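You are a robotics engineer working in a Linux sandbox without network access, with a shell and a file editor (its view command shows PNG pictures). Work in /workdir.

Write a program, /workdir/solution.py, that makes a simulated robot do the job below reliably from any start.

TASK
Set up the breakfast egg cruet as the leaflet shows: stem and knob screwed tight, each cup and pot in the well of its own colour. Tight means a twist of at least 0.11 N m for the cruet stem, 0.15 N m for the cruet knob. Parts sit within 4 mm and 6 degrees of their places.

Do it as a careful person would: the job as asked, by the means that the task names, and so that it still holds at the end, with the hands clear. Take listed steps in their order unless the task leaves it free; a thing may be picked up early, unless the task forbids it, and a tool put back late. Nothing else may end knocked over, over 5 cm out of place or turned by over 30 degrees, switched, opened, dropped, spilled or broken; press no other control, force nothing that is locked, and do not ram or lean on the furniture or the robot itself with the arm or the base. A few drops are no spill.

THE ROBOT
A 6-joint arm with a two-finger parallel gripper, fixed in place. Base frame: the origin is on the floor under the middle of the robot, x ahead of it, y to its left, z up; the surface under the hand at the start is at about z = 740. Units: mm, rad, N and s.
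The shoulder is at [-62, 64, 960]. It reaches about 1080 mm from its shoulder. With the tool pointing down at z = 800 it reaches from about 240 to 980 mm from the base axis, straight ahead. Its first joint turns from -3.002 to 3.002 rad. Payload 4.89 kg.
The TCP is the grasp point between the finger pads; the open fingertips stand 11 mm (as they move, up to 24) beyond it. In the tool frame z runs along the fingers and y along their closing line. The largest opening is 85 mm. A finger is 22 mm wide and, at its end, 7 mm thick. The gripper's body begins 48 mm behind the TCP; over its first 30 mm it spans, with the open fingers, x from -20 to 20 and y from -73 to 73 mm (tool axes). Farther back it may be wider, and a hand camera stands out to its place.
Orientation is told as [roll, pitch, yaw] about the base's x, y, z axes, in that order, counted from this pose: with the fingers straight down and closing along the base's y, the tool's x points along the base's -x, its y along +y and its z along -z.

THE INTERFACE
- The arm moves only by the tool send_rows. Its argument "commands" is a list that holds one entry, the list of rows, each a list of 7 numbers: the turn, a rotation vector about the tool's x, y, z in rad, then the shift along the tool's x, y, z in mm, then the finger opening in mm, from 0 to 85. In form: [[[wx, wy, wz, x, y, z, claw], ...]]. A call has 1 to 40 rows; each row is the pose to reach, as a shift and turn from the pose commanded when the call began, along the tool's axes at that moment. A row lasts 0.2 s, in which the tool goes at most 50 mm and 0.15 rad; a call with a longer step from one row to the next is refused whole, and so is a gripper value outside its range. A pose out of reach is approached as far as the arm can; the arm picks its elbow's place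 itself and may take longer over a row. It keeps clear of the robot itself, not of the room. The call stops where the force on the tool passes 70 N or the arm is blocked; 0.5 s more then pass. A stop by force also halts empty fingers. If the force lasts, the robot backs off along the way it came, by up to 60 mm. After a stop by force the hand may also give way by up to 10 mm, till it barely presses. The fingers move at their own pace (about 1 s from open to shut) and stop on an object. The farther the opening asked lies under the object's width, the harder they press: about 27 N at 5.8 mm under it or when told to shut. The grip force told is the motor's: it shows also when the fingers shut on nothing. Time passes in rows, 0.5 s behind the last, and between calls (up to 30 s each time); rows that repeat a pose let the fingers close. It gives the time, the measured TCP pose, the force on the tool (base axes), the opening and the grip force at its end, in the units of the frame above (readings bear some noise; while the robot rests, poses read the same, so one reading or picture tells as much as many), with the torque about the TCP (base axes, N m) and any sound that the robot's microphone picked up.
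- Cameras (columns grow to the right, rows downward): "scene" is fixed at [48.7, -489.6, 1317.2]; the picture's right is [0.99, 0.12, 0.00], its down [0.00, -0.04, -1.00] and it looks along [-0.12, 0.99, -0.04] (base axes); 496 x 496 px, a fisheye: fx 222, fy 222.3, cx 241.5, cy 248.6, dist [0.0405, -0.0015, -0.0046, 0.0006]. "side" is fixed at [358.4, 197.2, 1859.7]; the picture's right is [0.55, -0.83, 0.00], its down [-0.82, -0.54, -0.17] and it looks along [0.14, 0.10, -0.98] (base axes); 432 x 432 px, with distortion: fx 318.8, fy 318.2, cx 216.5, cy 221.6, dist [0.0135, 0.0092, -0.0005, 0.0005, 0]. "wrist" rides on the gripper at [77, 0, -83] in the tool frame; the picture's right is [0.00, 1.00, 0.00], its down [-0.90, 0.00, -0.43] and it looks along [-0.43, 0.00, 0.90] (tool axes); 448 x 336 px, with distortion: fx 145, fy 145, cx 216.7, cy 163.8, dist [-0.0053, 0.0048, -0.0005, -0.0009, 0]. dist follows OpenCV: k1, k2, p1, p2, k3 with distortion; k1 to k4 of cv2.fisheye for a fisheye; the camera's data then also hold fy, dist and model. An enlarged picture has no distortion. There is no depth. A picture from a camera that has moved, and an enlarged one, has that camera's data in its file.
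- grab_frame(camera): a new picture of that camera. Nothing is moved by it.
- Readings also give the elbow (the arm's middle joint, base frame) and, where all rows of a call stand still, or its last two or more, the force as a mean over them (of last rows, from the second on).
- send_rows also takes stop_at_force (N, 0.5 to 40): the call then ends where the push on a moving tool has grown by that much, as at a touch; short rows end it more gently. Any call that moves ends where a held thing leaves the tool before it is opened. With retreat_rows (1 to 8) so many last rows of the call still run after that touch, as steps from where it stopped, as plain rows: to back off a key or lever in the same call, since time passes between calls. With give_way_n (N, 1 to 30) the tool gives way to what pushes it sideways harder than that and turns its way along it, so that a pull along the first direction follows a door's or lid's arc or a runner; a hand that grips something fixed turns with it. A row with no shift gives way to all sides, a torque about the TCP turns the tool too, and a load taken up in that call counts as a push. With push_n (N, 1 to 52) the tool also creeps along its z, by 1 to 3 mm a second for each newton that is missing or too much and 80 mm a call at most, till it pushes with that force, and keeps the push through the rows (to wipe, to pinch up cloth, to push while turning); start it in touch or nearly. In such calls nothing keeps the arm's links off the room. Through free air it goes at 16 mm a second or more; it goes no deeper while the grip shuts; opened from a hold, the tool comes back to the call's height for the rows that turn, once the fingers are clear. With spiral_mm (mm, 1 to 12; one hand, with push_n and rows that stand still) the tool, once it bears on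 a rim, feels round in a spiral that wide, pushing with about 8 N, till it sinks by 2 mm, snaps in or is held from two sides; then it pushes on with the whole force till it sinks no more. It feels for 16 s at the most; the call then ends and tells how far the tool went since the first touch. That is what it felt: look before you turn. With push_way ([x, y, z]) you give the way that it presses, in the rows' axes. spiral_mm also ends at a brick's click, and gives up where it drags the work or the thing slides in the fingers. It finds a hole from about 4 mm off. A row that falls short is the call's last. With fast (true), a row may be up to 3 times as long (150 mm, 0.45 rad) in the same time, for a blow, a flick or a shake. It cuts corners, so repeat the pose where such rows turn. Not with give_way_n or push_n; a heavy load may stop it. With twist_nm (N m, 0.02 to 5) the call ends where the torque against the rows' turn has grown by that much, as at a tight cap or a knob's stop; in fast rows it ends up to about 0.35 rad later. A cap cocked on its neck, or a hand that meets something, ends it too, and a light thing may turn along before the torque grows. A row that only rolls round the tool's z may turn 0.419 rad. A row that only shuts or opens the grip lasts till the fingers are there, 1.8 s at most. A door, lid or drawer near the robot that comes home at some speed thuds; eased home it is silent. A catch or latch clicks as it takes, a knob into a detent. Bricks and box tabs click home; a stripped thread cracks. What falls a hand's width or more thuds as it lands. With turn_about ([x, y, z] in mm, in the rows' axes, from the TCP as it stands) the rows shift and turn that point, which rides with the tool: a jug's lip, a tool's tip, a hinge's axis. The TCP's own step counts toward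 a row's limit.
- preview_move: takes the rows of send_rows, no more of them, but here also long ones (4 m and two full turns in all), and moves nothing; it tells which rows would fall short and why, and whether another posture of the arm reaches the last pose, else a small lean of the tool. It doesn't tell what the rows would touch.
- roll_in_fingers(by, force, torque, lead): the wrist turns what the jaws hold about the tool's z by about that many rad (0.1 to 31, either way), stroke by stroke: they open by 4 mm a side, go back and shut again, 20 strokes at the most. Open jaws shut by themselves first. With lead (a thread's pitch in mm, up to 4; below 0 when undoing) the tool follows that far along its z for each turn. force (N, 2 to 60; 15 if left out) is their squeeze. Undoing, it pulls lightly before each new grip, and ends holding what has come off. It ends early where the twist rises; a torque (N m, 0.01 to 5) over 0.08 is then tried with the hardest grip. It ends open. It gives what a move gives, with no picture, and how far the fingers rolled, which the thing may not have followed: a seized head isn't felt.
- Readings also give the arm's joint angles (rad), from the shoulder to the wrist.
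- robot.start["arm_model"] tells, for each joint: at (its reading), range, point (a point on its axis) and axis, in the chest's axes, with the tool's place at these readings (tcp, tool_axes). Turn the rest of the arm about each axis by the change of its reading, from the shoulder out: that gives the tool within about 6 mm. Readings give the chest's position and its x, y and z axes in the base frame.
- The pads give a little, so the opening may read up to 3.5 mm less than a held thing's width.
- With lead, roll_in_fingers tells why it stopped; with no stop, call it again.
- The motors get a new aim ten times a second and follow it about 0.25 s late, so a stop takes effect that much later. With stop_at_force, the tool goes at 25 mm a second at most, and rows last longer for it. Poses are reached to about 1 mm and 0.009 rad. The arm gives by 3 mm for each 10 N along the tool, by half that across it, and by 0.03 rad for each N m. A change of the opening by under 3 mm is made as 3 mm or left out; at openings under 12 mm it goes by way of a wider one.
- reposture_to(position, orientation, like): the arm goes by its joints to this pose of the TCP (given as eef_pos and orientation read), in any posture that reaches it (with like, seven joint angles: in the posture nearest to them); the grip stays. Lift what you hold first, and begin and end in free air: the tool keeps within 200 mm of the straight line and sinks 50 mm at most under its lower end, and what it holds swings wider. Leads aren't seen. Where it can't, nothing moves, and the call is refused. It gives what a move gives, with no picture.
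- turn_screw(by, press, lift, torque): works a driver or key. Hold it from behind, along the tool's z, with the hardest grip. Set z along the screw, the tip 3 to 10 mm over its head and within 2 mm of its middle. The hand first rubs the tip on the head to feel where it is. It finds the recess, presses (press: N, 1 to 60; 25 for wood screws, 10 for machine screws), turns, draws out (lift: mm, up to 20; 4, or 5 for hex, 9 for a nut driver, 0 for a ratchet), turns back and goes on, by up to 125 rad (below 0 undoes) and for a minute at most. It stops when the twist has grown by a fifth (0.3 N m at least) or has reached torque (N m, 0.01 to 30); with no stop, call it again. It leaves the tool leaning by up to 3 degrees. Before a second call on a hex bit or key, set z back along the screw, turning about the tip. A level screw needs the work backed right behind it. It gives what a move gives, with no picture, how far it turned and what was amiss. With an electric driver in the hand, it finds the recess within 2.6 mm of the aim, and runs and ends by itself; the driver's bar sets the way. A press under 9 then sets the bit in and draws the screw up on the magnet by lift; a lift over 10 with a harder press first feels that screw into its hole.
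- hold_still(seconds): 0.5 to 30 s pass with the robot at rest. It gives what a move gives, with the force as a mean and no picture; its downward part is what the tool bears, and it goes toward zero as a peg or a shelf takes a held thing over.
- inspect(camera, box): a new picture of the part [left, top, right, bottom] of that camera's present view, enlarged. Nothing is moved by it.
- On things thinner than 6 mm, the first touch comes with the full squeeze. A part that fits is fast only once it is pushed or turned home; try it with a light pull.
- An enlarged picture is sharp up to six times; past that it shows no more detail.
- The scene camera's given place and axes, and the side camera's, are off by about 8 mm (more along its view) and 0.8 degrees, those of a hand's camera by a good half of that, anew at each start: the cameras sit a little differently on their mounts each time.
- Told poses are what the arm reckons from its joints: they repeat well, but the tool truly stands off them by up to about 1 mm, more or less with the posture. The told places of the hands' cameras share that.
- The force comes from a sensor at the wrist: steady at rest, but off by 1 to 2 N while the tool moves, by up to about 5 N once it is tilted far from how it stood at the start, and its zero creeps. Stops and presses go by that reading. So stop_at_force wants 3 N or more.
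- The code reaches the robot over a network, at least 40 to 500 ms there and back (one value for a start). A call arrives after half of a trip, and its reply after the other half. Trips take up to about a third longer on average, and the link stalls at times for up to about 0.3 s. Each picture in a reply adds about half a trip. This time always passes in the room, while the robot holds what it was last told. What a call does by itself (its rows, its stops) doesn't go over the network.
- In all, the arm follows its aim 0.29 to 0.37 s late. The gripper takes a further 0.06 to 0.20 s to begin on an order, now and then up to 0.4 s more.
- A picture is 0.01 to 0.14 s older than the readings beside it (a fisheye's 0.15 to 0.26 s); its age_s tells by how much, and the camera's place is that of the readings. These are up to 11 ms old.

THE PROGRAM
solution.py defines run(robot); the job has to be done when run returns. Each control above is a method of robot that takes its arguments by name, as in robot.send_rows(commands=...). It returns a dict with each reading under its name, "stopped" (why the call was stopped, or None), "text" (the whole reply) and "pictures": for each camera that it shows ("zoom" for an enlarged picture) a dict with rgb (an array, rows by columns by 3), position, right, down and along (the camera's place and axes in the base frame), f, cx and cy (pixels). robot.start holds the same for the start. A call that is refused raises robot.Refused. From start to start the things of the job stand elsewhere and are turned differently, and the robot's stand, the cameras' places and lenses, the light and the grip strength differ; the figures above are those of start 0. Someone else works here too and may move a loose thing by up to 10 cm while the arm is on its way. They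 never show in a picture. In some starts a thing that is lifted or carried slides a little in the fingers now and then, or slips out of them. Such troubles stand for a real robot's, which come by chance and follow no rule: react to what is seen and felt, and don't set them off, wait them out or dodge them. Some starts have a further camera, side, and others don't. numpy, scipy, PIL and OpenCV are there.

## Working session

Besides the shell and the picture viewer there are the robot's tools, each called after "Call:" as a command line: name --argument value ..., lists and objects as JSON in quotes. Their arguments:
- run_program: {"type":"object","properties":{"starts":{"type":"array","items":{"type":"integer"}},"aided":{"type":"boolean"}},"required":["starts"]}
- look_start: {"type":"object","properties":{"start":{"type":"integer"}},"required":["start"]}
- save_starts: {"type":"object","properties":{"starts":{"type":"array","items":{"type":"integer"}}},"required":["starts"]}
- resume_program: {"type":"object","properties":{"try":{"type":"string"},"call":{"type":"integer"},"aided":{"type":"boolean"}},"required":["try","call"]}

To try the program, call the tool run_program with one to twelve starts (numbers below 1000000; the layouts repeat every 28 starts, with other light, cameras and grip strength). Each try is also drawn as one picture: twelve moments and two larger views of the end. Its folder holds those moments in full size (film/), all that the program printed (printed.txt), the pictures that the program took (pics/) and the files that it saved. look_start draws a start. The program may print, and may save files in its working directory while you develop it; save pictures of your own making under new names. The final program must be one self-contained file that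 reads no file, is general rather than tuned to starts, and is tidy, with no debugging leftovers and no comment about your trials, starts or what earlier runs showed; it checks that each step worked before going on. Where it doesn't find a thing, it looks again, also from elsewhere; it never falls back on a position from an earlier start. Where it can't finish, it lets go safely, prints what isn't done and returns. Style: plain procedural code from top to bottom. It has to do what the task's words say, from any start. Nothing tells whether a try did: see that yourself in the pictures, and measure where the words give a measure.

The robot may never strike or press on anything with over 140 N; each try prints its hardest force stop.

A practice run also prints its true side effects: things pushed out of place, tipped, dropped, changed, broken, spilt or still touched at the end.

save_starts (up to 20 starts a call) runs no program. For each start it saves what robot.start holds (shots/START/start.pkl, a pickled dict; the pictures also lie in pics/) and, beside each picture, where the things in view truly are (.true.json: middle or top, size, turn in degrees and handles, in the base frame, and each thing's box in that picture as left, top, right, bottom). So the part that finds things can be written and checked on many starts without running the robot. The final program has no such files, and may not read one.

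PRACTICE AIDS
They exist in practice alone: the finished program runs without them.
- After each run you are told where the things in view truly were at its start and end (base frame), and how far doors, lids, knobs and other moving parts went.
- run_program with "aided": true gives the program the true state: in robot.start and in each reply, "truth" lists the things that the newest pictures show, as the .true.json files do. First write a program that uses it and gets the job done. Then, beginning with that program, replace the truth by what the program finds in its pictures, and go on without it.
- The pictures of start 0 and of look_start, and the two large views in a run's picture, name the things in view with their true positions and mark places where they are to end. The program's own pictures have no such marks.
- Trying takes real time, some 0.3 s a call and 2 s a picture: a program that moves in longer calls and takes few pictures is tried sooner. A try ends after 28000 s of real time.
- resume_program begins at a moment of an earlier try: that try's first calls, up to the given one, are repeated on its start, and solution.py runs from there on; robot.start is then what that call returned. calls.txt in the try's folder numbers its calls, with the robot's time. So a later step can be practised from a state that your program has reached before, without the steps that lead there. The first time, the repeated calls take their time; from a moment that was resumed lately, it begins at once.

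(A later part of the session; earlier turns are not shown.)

View /workdir/v/m_side_0.png

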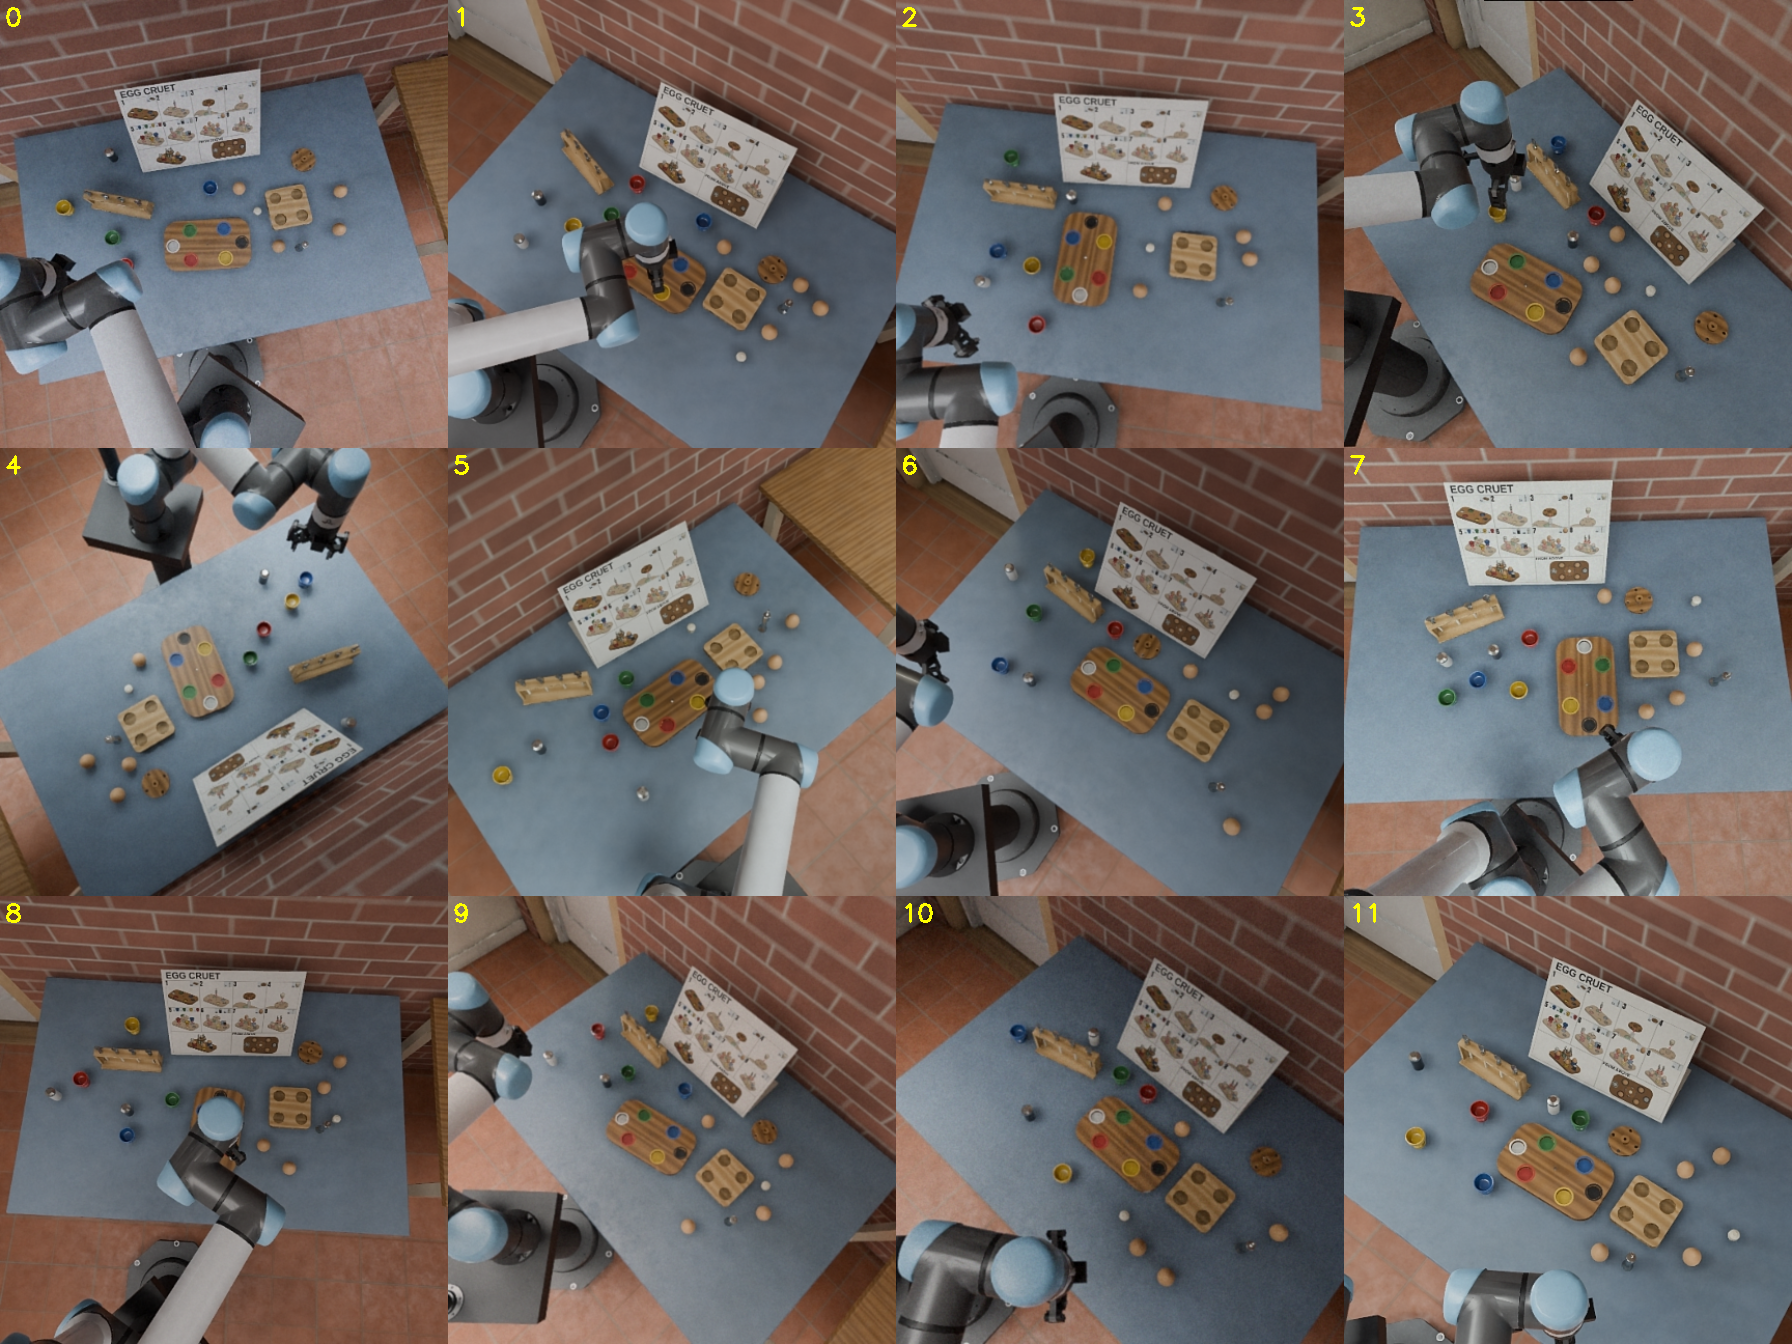

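```bash
cd /workdir; python3 -c "
import cv2,numpy as np
for c in ['side']:
    ims=[]
    for s in range(12,28):
        im=cv2.imread(f'shots/{s}/pics/000_{c}.png')
        im=cv2.resize(im,(432,432))
        cv2.putText(im,str(s),(5,25),0,0.8,(0,255,255),2)
        ims.append(im)
    cv2.imwrite(f'v/m_{c}_12.png',np.vstack([np.hstack(ims[i:i+4]) for i in range(0,16,4)]))
import pickle
for s in range(28):
    d=pickle.load(open(f'shots/{s}/start.pkl','rb'))
    print(s,d['elbow'],d['joint angles'],[ (c,p['position'].round().tolist(),p['f'],p['rgb'].shape[:2]) for c,p in d['pictures'].items() if c!='scene'], d['pictures']['scene']['position'].round(), d['chest position'], d['chest axes'][0])
"
```

```text
0 [64.8, 25.0, 1384.1] [1.089, 0.058, 0.0, 1.719, 1.777, 1.571, 1.089] [('wrist', [100.0, 512.0, 1145.0], 145.0, (336, 448)), ('side', [358.0, 197.0, 1860.0], 318.8, (432, 432))] [  49. -490. 1317.] [0.0, 0.0, 960.3] [1.0, 0.0, 0.0]
1 [62.0, 7.1, 1385.0] [0.099, 0.005, 0.0, 1.77, 1.777, 1.571, 0.099] [('wrist', [453.0, 182.0, 1146.0], 145.0, (336, 448)), ('side', [517.0, -146.0, 2172.0], 479.7, (432, 432))] [  57.  652. 1309.] [-0.1, -0.2, 960.2] [1.0, 0.0, 0.0]
2 [35.9, -22.9, 1384.0] [0.974, -0.079, 0.0, 1.97, 1.892, 1.571, 0.974] [('wrist', [119.0, 438.0, 1100.0], 145.0, (336, 448)), ('side', [478.0, 231.0, 1840.0], 342.1, (432, 432))] [  58.  653. 1311.] [0.0, 0.1, 960.0] [1.0, 0.0, 0.0]
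3 [90.1, 23.9, 1383.0] [0.503, 0.089, 0.0, 1.812, 1.901, 1.571, 0.503] [('wrist', [365.0, 362.0, 1097.0], 145.0, (336, 448)), ('side', [653.0, -124.0, 1844.0], 407.6, (432, 432))] [  53.  642. 1312.] [-0.0, 0.1, 959.9] [1.0, 0.0, 0.0]
4 [70.1, 37.1, 1383.1] [1.119, 0.087, 0.0, 1.792, 1.88, 1.571, 1.119] [('wrist', [86.0, 518.0, 1105.0], 145.0, (336, 448)), ('side', [716.0, 408.0, 1881.0], 339.9, (432, 432))] [ 394. -644. 1472.] [-0.2, 0.3, 960.0] [1.0, 0.0, 0.0]
5 [29.8, 57.8, 1380.1] [-0.983, -0.154, 0.0, 1.991, 1.838, 1.571, -0.983] [('wrist', [324.0, -269.0, 1117.0], 145.0, (336, 448)), ('side', [189.0, 47.0, 2235.0], 502.2, (432, 432))] [ 402.  490. 1317.] [0.1, -0.0, 960.0] [1.0, 0.0, 0.0]
6 [17.1, -53.0, 1379.1] [0.991, -0.162, 0.0, 2.066, 1.906, 1.571, 0.991] [('wrist', [91.0, 410.0, 1092.0], 145.0, (336, 448)), ('side', [529.0, 44.0, 1863.0], 367.0, (432, 432))] [  56. -646. 1310.] [0.2, -0.0, 960.0] [1.0, 0.0, 0.0]
7 [-36.9, 35.0, 1372.0] [-0.283, -0.244, 0.0, 2.161, 1.916, 1.571, -0.283] [('wrist', [373.0, 27.0, 1081.0], 145.0, (336, 448)), ('side', [358.0, 121.0, 1824.0], 361.6, (432, 432))] [ 221. -490. 1320.] [0.0, 0.1, 960.0] [1.0, 0.0004, 0.0]
8 [132.9, 25.9, 1378.0] [0.251, 0.182, 0.0, 1.599, 1.782, 1.571, 0.25] [('wrist', [493.0, 269.0, 1137.0], 145.0, (336, 448)), ('side', [481.0, 167.0, 1928.0], 341.4, (432, 432))] [ 402.  506. 1309.] [-0.0, 0.1, 959.9] [1.0, 0.0, 0.0]
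9 [24.9, -61.1, 1379.1] [1.155, -0.166, 0.0, 2.03, 1.866, 1.571, 1.157] [('wrist', [24.0, 425.0, 1106.0], 145.0, (336, 448)), ('side', [506.0, -10.0, 1803.0], 317.7, (432, 432))] [ 223.  645. 1309.] [0.0, -0.1, 960.0] [1.0, 0.0, 0.0]
10 [60.9, 7.0, 1385.0] [-0.241, -0.002, 0.0, 1.782, 1.778, 1.571, -0.244] [('wrist', [484.0, 14.0, 1144.0], 145.0, (336, 448)), ('side', [665.0, 2.0, 1834.0], 388.5, (432, 432))] [ 408.  647. 1471.] [-0.0, -0.0, 960.0] [1.0, 0.0, 0.0]
11 [58.1, 7.9, 1384.9] [-0.244, -0.009, 0.0, 1.759, 1.751, 1.571, -0.244] [('wrist', [484.0, 14.0, 1156.0], 145.0, (336, 448)), ('side', [542.0, -98.0, 2143.0], 554.5, (432, 432))] [  55.  504. 1309.] [0.1, -0.1, 960.1] [1.0, 0.0, 0.0]
12 [88.0, 42.9, 1382.1] [0.855, 0.12, 0.0, 1.754, 1.874, 1.571, 0.855] [('wrist', [227.0, 484.0, 1106.0], 145.0, (336, 448)), ('side', [537.0, -73.0, 1836.0], 369.2, (432, 432))] [  55. -645. 1470.] [0.1, -0.0, 959.9] [1.0, 0.0, 0.0]
13 [85.0, 10.2, 1384.1] [0.103, 0.061, 0.0, 1.916, 1.977, 1.571, 0.105] [('wrist', [453.0, 184.0, 1070.0], 145.0, (336, 448)), ('side', [314.0, -271.0, 1882.0], 434.1, (432, 432))] [ 406. -492. 1314.] [-0.0, 0.1, 959.9] [1.0, -0.0002, 0.0]
14 [80.0, 8.0, 1384.8] [0.033, 0.047, 0.0, 1.901, 1.95, 1.571, 0.033] [('wrist', [463.0, 151.0, 1081.0], 145.0, (336, 448)), ('side', [472.0, 126.0, 1824.0], 352.0, (432, 432))] [ 402.  649. 1467.] [0.2, 0.1, 959.9] [1.0, 0.0004, 0.0]
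15 [95.0, -9.0, 1383.9] [-0.454, 0.084, 0.0, 1.754, 1.84, 1.571, -0.454] [('wrist', [504.0, -105.0, 1121.0], 145.0, (336, 448)), ('side', [416.0, -55.0, 2218.0], 499.8, (432, 432))] [ 221.  501. 1307.] [-0.1, 0.0, 960.0] [1.0, 0.0004, 0.0]
16 [41.0, -5.1, 1384.9] [0.637, -0.044, 0.0, 2.018, 1.974, 1.571, 0.639] [('wrist', [258.0, 371.0, 1072.0], 145.0, (336, 448)), ('side', [194.0, 113.0, 2140.0], 428.3, (432, 432))] [ 405.  500. 1308.] [0.1, -0.1, 960.1] [1.0, 0.0004, 0.0]
17 [144.0, -6.1, 1377.1] [-0.159, 0.199, 0.0, 1.646, 1.843, 1.571, -0.159] [('wrist', [559.0, 43.0, 1112.0], 145.0, (336, 448)), ('side', [166.0, 257.0, 2182.0], 457.7, (432, 432))] [ 218.  644. 1309.] [0.1, 0.1, 959.9] [1.0, 0.0004, 0.0]
18 [136.2, 84.8, 1369.0] [0.777, 0.272, 0.0, 1.522, 1.796, 1.569, 0.775] [('wrist', [314.0, 514.0, 1124.0], 145.0, (336, 448)), ('side', [273.0, 482.0, 1827.0], 342.7, (432, 432))] [ 407. -646. 1472.] [0.1, 0.0, 960.0] [1.0, 0.0004, 0.0]
19 [33.1, -7.0, 1384.2] [0.513, -0.065, 0.0, 1.906, 1.843, 1.571, 0.511] [('wrist', [310.0, 338.0, 1120.0], 145.0, (336, 448)), ('side', [721.0, -147.0, 1865.0], 373.5, (432, 432))] [ 407. -493. 1474.] [-0.1, -0.2, 960.0] [1.0, 0.0, 0.0]
20 [111.9, 49.8, 1379.1] [0.66, 0.169, 0.0, 1.525, 1.695, 1.571, 0.66] [('wrist', [344.0, 450.0, 1171.0], 145.0, (336, 448)), ('side', [663.0, 544.0, 1900.0], 378.4, (432, 432))] [  49. -490. 1317.] [0.0, -0.0, 959.9] [1.0, 0.0004, 0.0]
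21 [60.1, 7.1, 1384.9] [-0.311, -0.005, 0.0, 1.768, 1.761, 1.573, -0.309] [('wrist', [483.0, -20.0, 1152.0], 145.0, (336, 448)), ('side', [518.0, 37.0, 1880.0], 391.9, (432, 432))] [  54.  648. 1468.] [0.0, 0.0, 960.0] [1.0, 0.0, 0.0]
22 [-4.1, -44.7, 1378.1] [0.7, -0.185, 0.0, 2.028, 1.843, 1.571, 0.698] [('wrist', [202.0, 360.0, 1113.0], 145.0, (336, 448)), ('side', [541.0, 7.0, 1837.0], 387.3, (432, 432))] [ 403.  497. 1308.] [-0.2, 0.2, 959.9] [1.0, 0.0004, 0.0]
23 [-7.0, -16.0, 1379.1] [0.339, -0.164, 0.0, 1.936, 1.772, 1.571, 0.339] [('wrist', [330.0, 264.0, 1142.0], 145.0, (336, 448)), ('side', [462.0, 108.0, 1878.0], 376.8, (432, 432))] [ 404.  499. 1308.] [0.1, -0.1, 960.2] [1.0, 0.0, 0.0]
24 [40.9, 3.9, 1384.7] [0.188, -0.042, 0.0, 1.794, 1.752, 1.571, 0.188] [('wrist', [418.0, 219.0, 1155.0], 145.0, (336, 448)), ('side', [526.0, 165.0, 1861.0], 364.3, (432, 432))] [  54. -640. 1318.] [-0.0, -0.1, 959.9] [1.0, 0.0, 0.0]
25 [83.0, 15.9, 1383.9] [0.374, 0.063, 0.0, 1.761, 1.822, 1.571, 0.372] [('wrist', [405.0, 309.0, 1127.0], 145.0, (336, 448)), ('side', [652.0, 149.0, 1928.0], 385.4, (432, 432))] [  52.  642. 1312.] [-0.1, 0.0, 960.0] [1.0, 0.0004, 0.0]
26 [-28.1, -17.0, 1375.8] [0.267, -0.211, 0.0, 2.0, 1.787, 1.571, 0.269] [('wrist', [327.0, 233.0, 1132.0], 145.0, (336, 448)), ('side', [542.0, 406.0, 1888.0], 323.6, (432, 432))] [ 219. -496. 1468.] [0.1, -0.1, 960.0] [1.0, 0.0, 0.0]
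27 [162.0, -7.9, 1372.9] [-0.148, 0.243, 0.0, 1.688, 1.93, 1.571, -0.148] [('wrist', [566.0, 48.0, 1076.0], 145.0, (336, 448)), ('side', [135.0, 281.0, 1847.0], 398.4, (432, 432))] [  58.  650. 1311.] [0.1, 0.1, 959.8] [1.0, 0.0004, 0.0]
```

View /workdir/v/m_side_12.png

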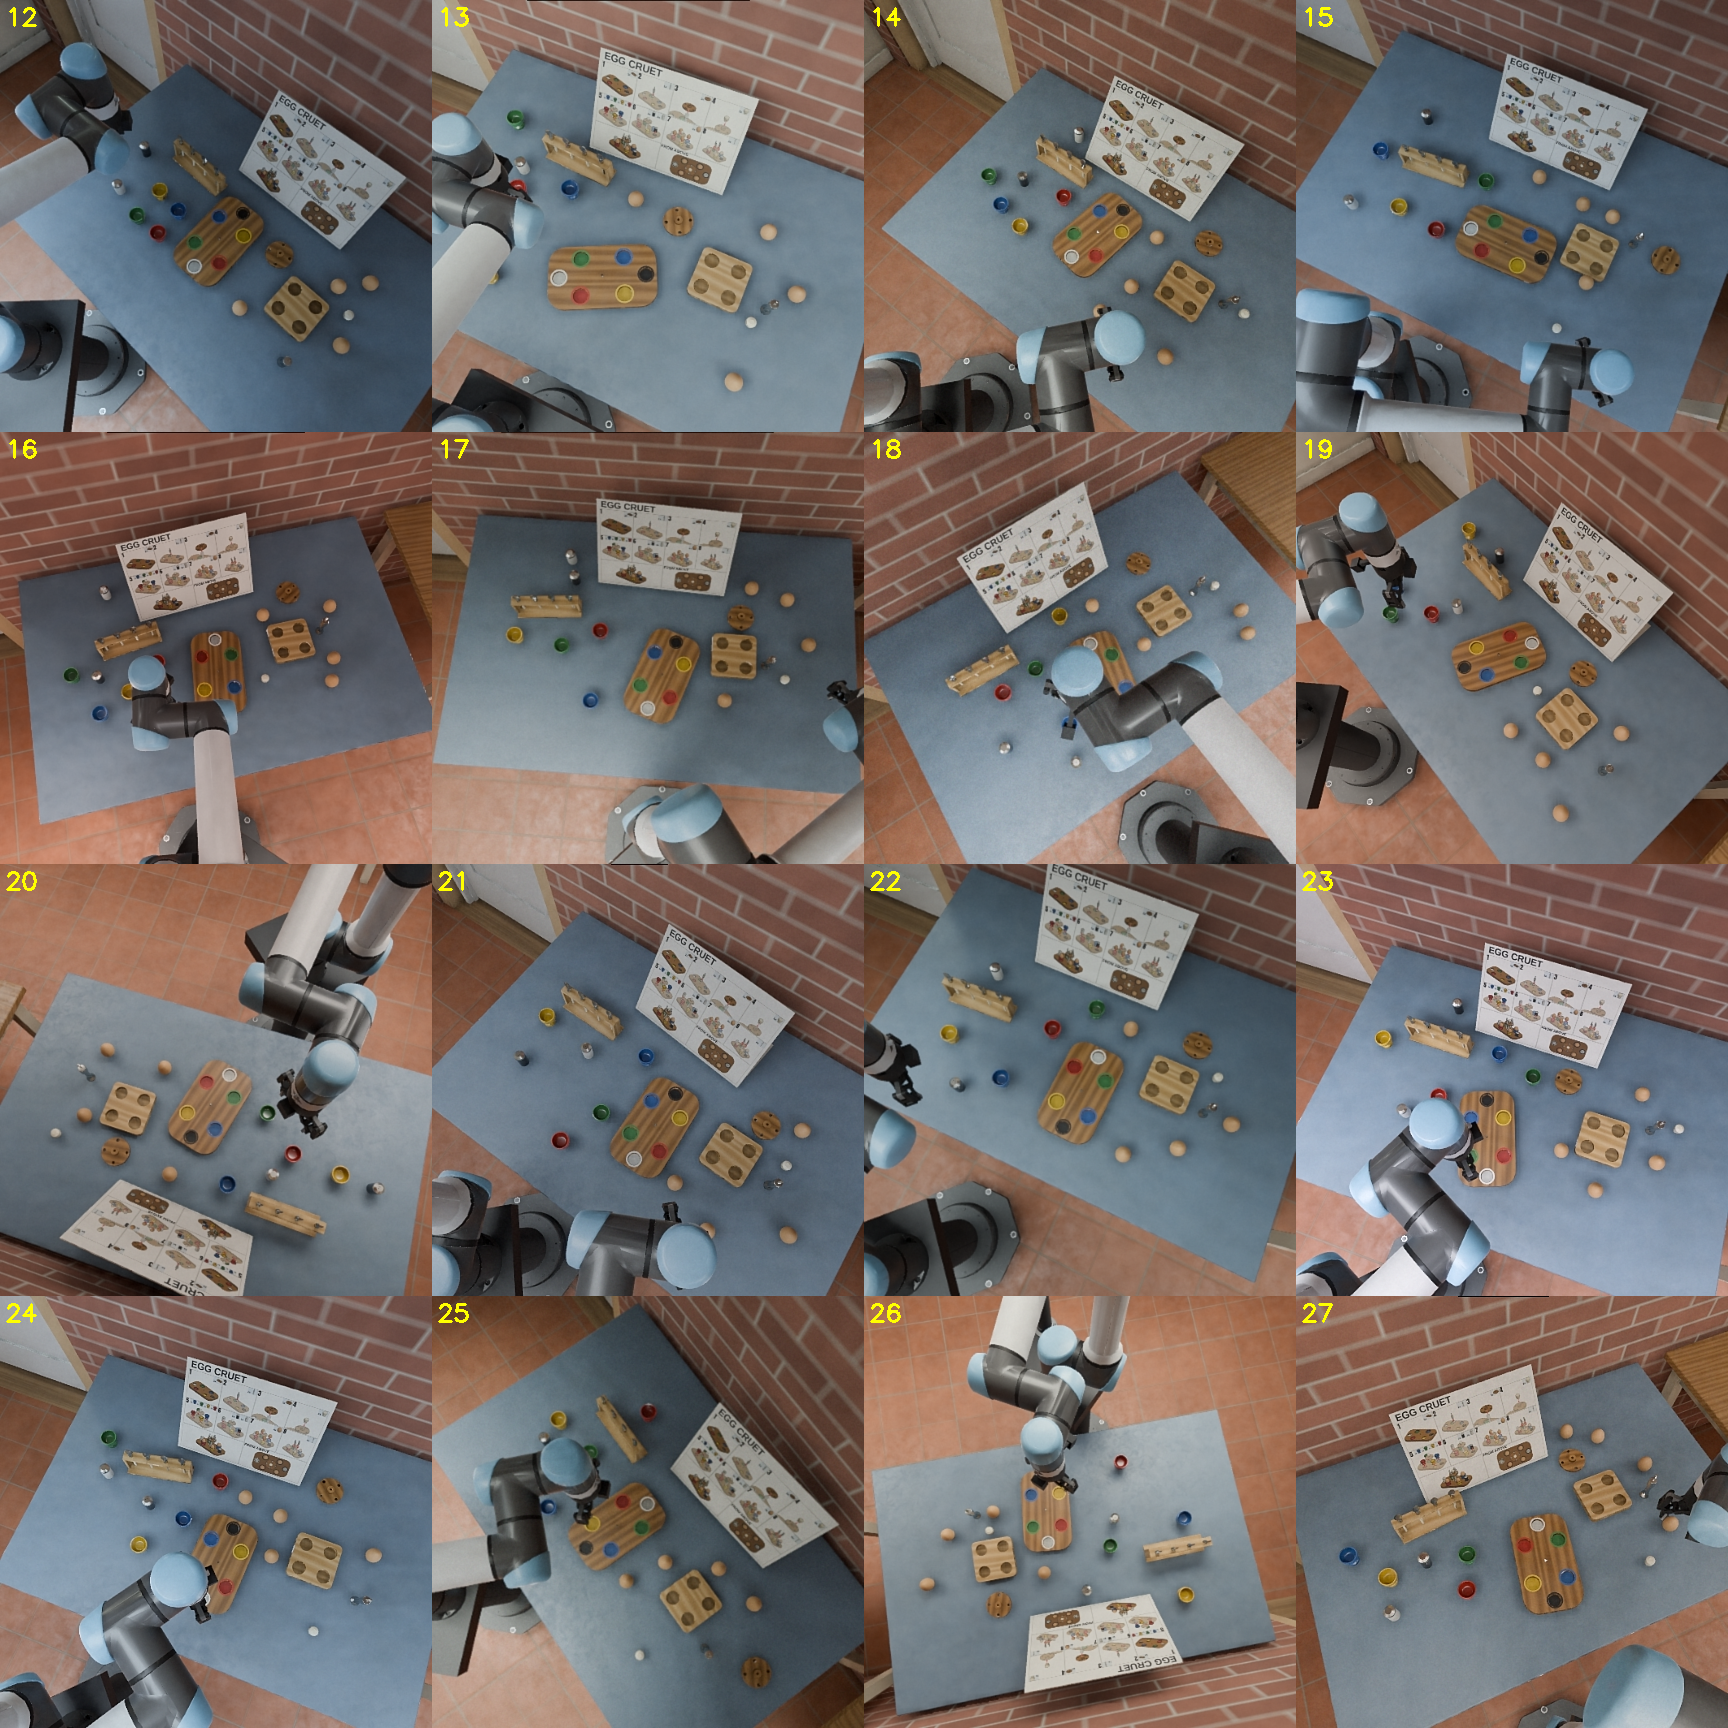

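```bash
cd /workdir; cat > solution.py <<'E'
import os, sys, numpy as np
def run(robot):
    print(os.getcwd(), os.listdir('.'), sys.version)
    print([a for a in dir(robot) if not a.startswith('_')])
    print(robot.start.get('truth'))
    for box in ([108,62,188,142],[178,62,258,142],[120,105,200,170],[180,100,260,160],[235,190,310,255],[275,135,315,175],[75,170,155,220],[155,200,245,270]):
        r=robot.inspect(camera='side',box=box)
        z=r['pictures']['zoom']
        print(r['text'], {k:(v if k!='rgb' else v.shape) for k,v in z.items()})
E
```

```text
(no output)
```

Call:
run_program --starts '[0]' --aided true

```text
start 0: the program ran to its end; ended at 2 s after 8 calls; force stops 0; side effects: none; picture: runs/003_start0/film.png
truly, at the start (base frame, mm): cruet base middle [450.0, 327.0, 755.0], turned -53.0 degrees; spoon ring middle [890.0, 212.0, 750.0], turned 164.0 degrees; red egg cup middle [243.0, 508.0, 763.0], turned 47.0 degrees; boiled egg middle [734.0, -16.0, 768.0], turned 37.0 degrees; egg spoon middle [373.0, 724.0, 812.0], turned -68.0 degrees; yellow egg cup middle [288.0, 794.0, 763.0], turned 148.0 degrees; boiled egg middle [671.0, 343.0, 768.0], turned -127.0 degrees; egg spoon middle [393.0, 674.0, 812.0], turned -68.0 degrees; green egg cup middle [294.0, 597.0, 763.0], turned 51.0 degrees; boiled egg middle [574.0, 124.0, 768.0], turned -102.0 degrees; egg spoon middle [413.0, 624.0, 812.0], turned -68.0 degrees; blue egg cup middle [614.0, 424.0, 763.0], turned -117.0 degrees; boiled egg middle [852.0, 46.0, 768.0], turned 40.0 degrees; egg spoon middle [434.0, 574.0, 812.0], turned -68.0 degrees; salt pot middle [156.0, 474.0, 770.0], turned 99.0 degrees; pepper pot middle [527.0, 780.0, 770.0],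 turned -124.0 degrees
truly, at the end (base frame, mm): cruet base middle [450.0, 327.0, 755.0], turned -53.0 degrees; spoon ring middle [890.0, 212.0, 750.0], turned 164.0 degrees; red egg cup middle [243.0, 508.0, 763.0], turned 47.0 degrees; boiled egg middle [734.0, -16.0, 768.0], turned 37.0 degrees; egg spoon middle [373.0, 724.0, 812.0], turned -68.0 degrees; yellow egg cup middle [288.0, 794.0, 763.0], turned 148.0 degrees; boiled egg middle [671.0, 343.0, 768.0], turned -127.0 degrees; egg spoon middle [393.0, 674.0, 812.0], turned -68.0 degrees; green egg cup middle [294.0, 597.0, 763.0], turned 51.0 degrees; boiled egg middle [574.0, 124.0, 768.0], turned -102.0 degrees; egg spoon middle [413.0, 624.0, 812.0], turned -68.0 degrees; blue egg cup middle [614.0, 424.0, 763.0], turned -117.0 degrees; boiled egg middle [852.0, 46.0, 768.0], turned 40.0 degrees; egg spoon middle [434.0, 574.0, 812.0], turned -68.0 degrees; salt pot middle [156.0, 474.0, 770.0], turned 99.0 degrees; pepper pot middle [527.0, 780.0, 770.0], turned -124.0 degrees
.0, 32.0, 60.0], 'yaw': -124.0, 'tilt': 0, 'foot_top_z': [740.0, 800.0]}]
5.41 times; it has an f, cx and cy of its own {'position': array([ 358.4,  197.2, 1859.7]), 'right': array([ 0.5519, -0.8339,  0.    ]), 'down': array([-0.8213, -0.5436, -0.1731]), 'along': array([ 0.1443,  0.0955, -0.9849]), 'f': 1725.1, 'cx': 585.6, 'cy': 861.5, 'age_s': 0.047, 'rgb': (432, 432, 3)}
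5.41 times; it has an f, cx and cy of its own {'position': array([ 358.4,  197.2, 1859.7]), 'right': array([ 0.5519, -0.8339,  0.    ]), 'down': array([-0.8213, -0.5436, -0.1731]), 'along': array([ 0.1443,  0.0955, -0.9849]), 'f': 1723.3, 'cx': 207.8, 'cy': 861.0, 'age_s': 0.029, 'rgb': (432, 432, 3)}
5.41 times; it has an f, cx and cy of its own {'position': array([ 358.4,  197.2, 1859.7]), 'right': array([ 0.5519, -0.8339,  0.    ]), 'down': array([-0.8213, -0.5436, -0.1731]), 'along': array([ 0.1443,  0.0955, -0.9849]), 'f': 1723.3, 'cx': 520.9, 'cy': 670.3, 'age_s': 0.035, 'rgb': (432, 432, 3)}
5.41 times; it has an f, cx and cy of its own {'position': array([ 358.4,  197.2, 1859.7]), 'right': array([ 0.5519, -0.8339,  0.    ]), 'down': array([-0.8213, -0.5436, -0.1731]), 'along': array([ 0.1443,  0.0955, -0.9849]), 'f': 1723.3, 'cx': 197.2, 'cy': 710.9, 'age_s': 0.021, 'rgb': (432, 432, 3)}
5.78 times; it has an f, cx and cy of its own {'position': array([ 358.4,  197.2, 1859.7]), 'right': array([ 0.5519, -0.8339,  0.    ]), 'down': array([-0.8213, -0.5436, -0.1731]), 'along': array([ 0.1443,  0.0955, -0.9849]), 'f': 1841.1, 'cx': -106.9, 'cy': 210.7, 'age_s': 0.04, 'rgb': (432, 432, 3)}
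10.80 times; it has an f, cx and cy of its own {'position': array([ 358.4,  197.2, 1859.7]), 'right': array([ 0.5519, -0.8339,  0.    ]), 'down': array([-0.8213, -0.5436, -0.1731]), 'along': array([ 0.1443,  0.0955, -0.9849]), 'f': 3443.1, 'cx': -629.7, 'cy': 934.9, 'age_s': 0.022, 'rgb': (432, 432, 3)}
5.42 times; it has an f, cx and cy of its own {'position': array([ 358.4,  197.2, 1859.7]), 'right': array([ 0.5519, -0.8339,  0.    ]), 'down': array([-0.8213, -0.5436, -0.1731]), 'along': array([ 0.1443,  0.0955, -0.9849]), 'f': 1726.8, 'cx': 764.6, 'cy': 359.8, 'age_s': 0.041, 'rgb': (432, 432, 3)}
4.80 times; it has an f, cx and cy of its own {'position': array([ 358.4,  197.2, 1859.7]), 'right': array([ 0.5519, -0.8339,  0.    ]), 'down': array([-0.8213, -0.5436, -0.1731]), 'along': array([ 0.1443,  0.0955, -0.9849]), 'f': 1530.7, 'cx': 295.1, 'cy': 151.4, 'age_s': 0.047, 'rgb': (432, 432, 3)}
```

```bash
cd /workdir; ls runs/003_start0 runs/003_start0/*/; head -c 1200 runs/003_start0/printed.txt; cat runs/003_start0/calls.txt; python3 -c "
import cv2,numpy as np,glob
fs=sorted(glob.glob('runs/003_start0/pics/*zoom.png'))
ims=[cv2.resize(cv2.imread(f),None,fx=2,fy=2,interpolation=cv2.INTER_CUBIC) for f in fs]
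cv2.imwrite('v/a.png',np.vstack([np.hstack(ims[0:2]),np.hstack(ims[2:4])]))
cv2.imwrite('v/b.png',np.vstack([np.hstack(ims[4:6]),np.hstack(ims[6:8])]))
"
```

```text
runs/003_start0:
calls.txt
film
film.png
pics
printed.txt
solution.py

runs/003_start0/film/:
00_0s.png
01_0s.png
02_0s.png
03_0s.png
04_0s.png
05_0s.png
06_2s.png
07_2s.png
08_2s.png
09_2s.png
10_2s.png
11_2s.png

runs/003_start0/pics/:
000_scene.json
000_scene.png
000_side.json
000_side.png
000_wrist.json
000_wrist.png
001_zoom.json
001_zoom.png
002_zoom.json
002_zoom.png
003_zoom.json
003_zoom.png
004_zoom.json
004_zoom.png
005_zoom.json
005_zoom.png
006_zoom.json
006_zoom.png
007_zoom.json
007_zoom.png
008_zoom.json
008_zoom.png
/workdir/runs/003_start0 ['.link', 'solution.py', 'printed.txt', 'pics'] 3.13.15 (main, Aug  5 2026, 12:25:43) [GCC 15.3.0]
['Refused', 'start']
[{'name': 'cruet base', 'centre': [450.0, 327.0, 755.0], 'size': [290.0, 170.0, 30.0], 'yaw': -53.0, 'tilt': 0, 'foot_top_z': [740.0, 770.0]}, {'name': 'spoon ring', 'centre': [890.0, 212.0, 750.0], 'size': [86.0, 86.0, 20.0], 'yaw': 164.0, 'tilt': 0, 'foot_top_z': [740.0, 760.0]}, {'name': 'red egg cup', 'centre': [243.0, 508.0, 763.0], 'size': [50.0, 50.0, 46.0], 'yaw': 47.0, 'tilt': 0, 'foot_top_z': [740.0, 786.0]}, {'name': 'boiled egg', 'centre': [734.0, -16.0, 768.0], 'size': [43.0, 43.0, 55.0], 'yaw': 37.0, 'tilt': 0, 'foot_top_z': [740.0, 795.0]}, {'name': 'egg spoon', 'centre': [373.0, 724.0, 812.0], 'size': [22.0, 13.0, 116.0], 'yaw': -68.0, 'tilt': 0, 'foot_top_z': [754.0, 870.0]}, {'name': 'yellow egg cup', 'centre': [288.0, 794.0, 763.0], 'size': [50.0, 50.0, 46.0], 'yaw': 148.0, 'tilt': 0, 'foot_top_z': [740.0, 786.0]}, {'name': 'boiled egg', 'centre': [671.0, 343.0, 768.0], 'size': [43.0, 43.0, 55.0], 'yaw': -127.0, 'tilt':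 0, 'foot_top_z': [740.0, 795.0]}, {'name': 'egg spoon', 'centre': [393.0, 674.0, 812.0], 'size': [22.01 0.1 s inspect
2 0.4 s inspect
3 0.6 s inspect
4 0.8 s inspect
5 1.1 s inspect
6 1.3 s inspect
7 1.5 s inspect
8 1.8 s inspect
```

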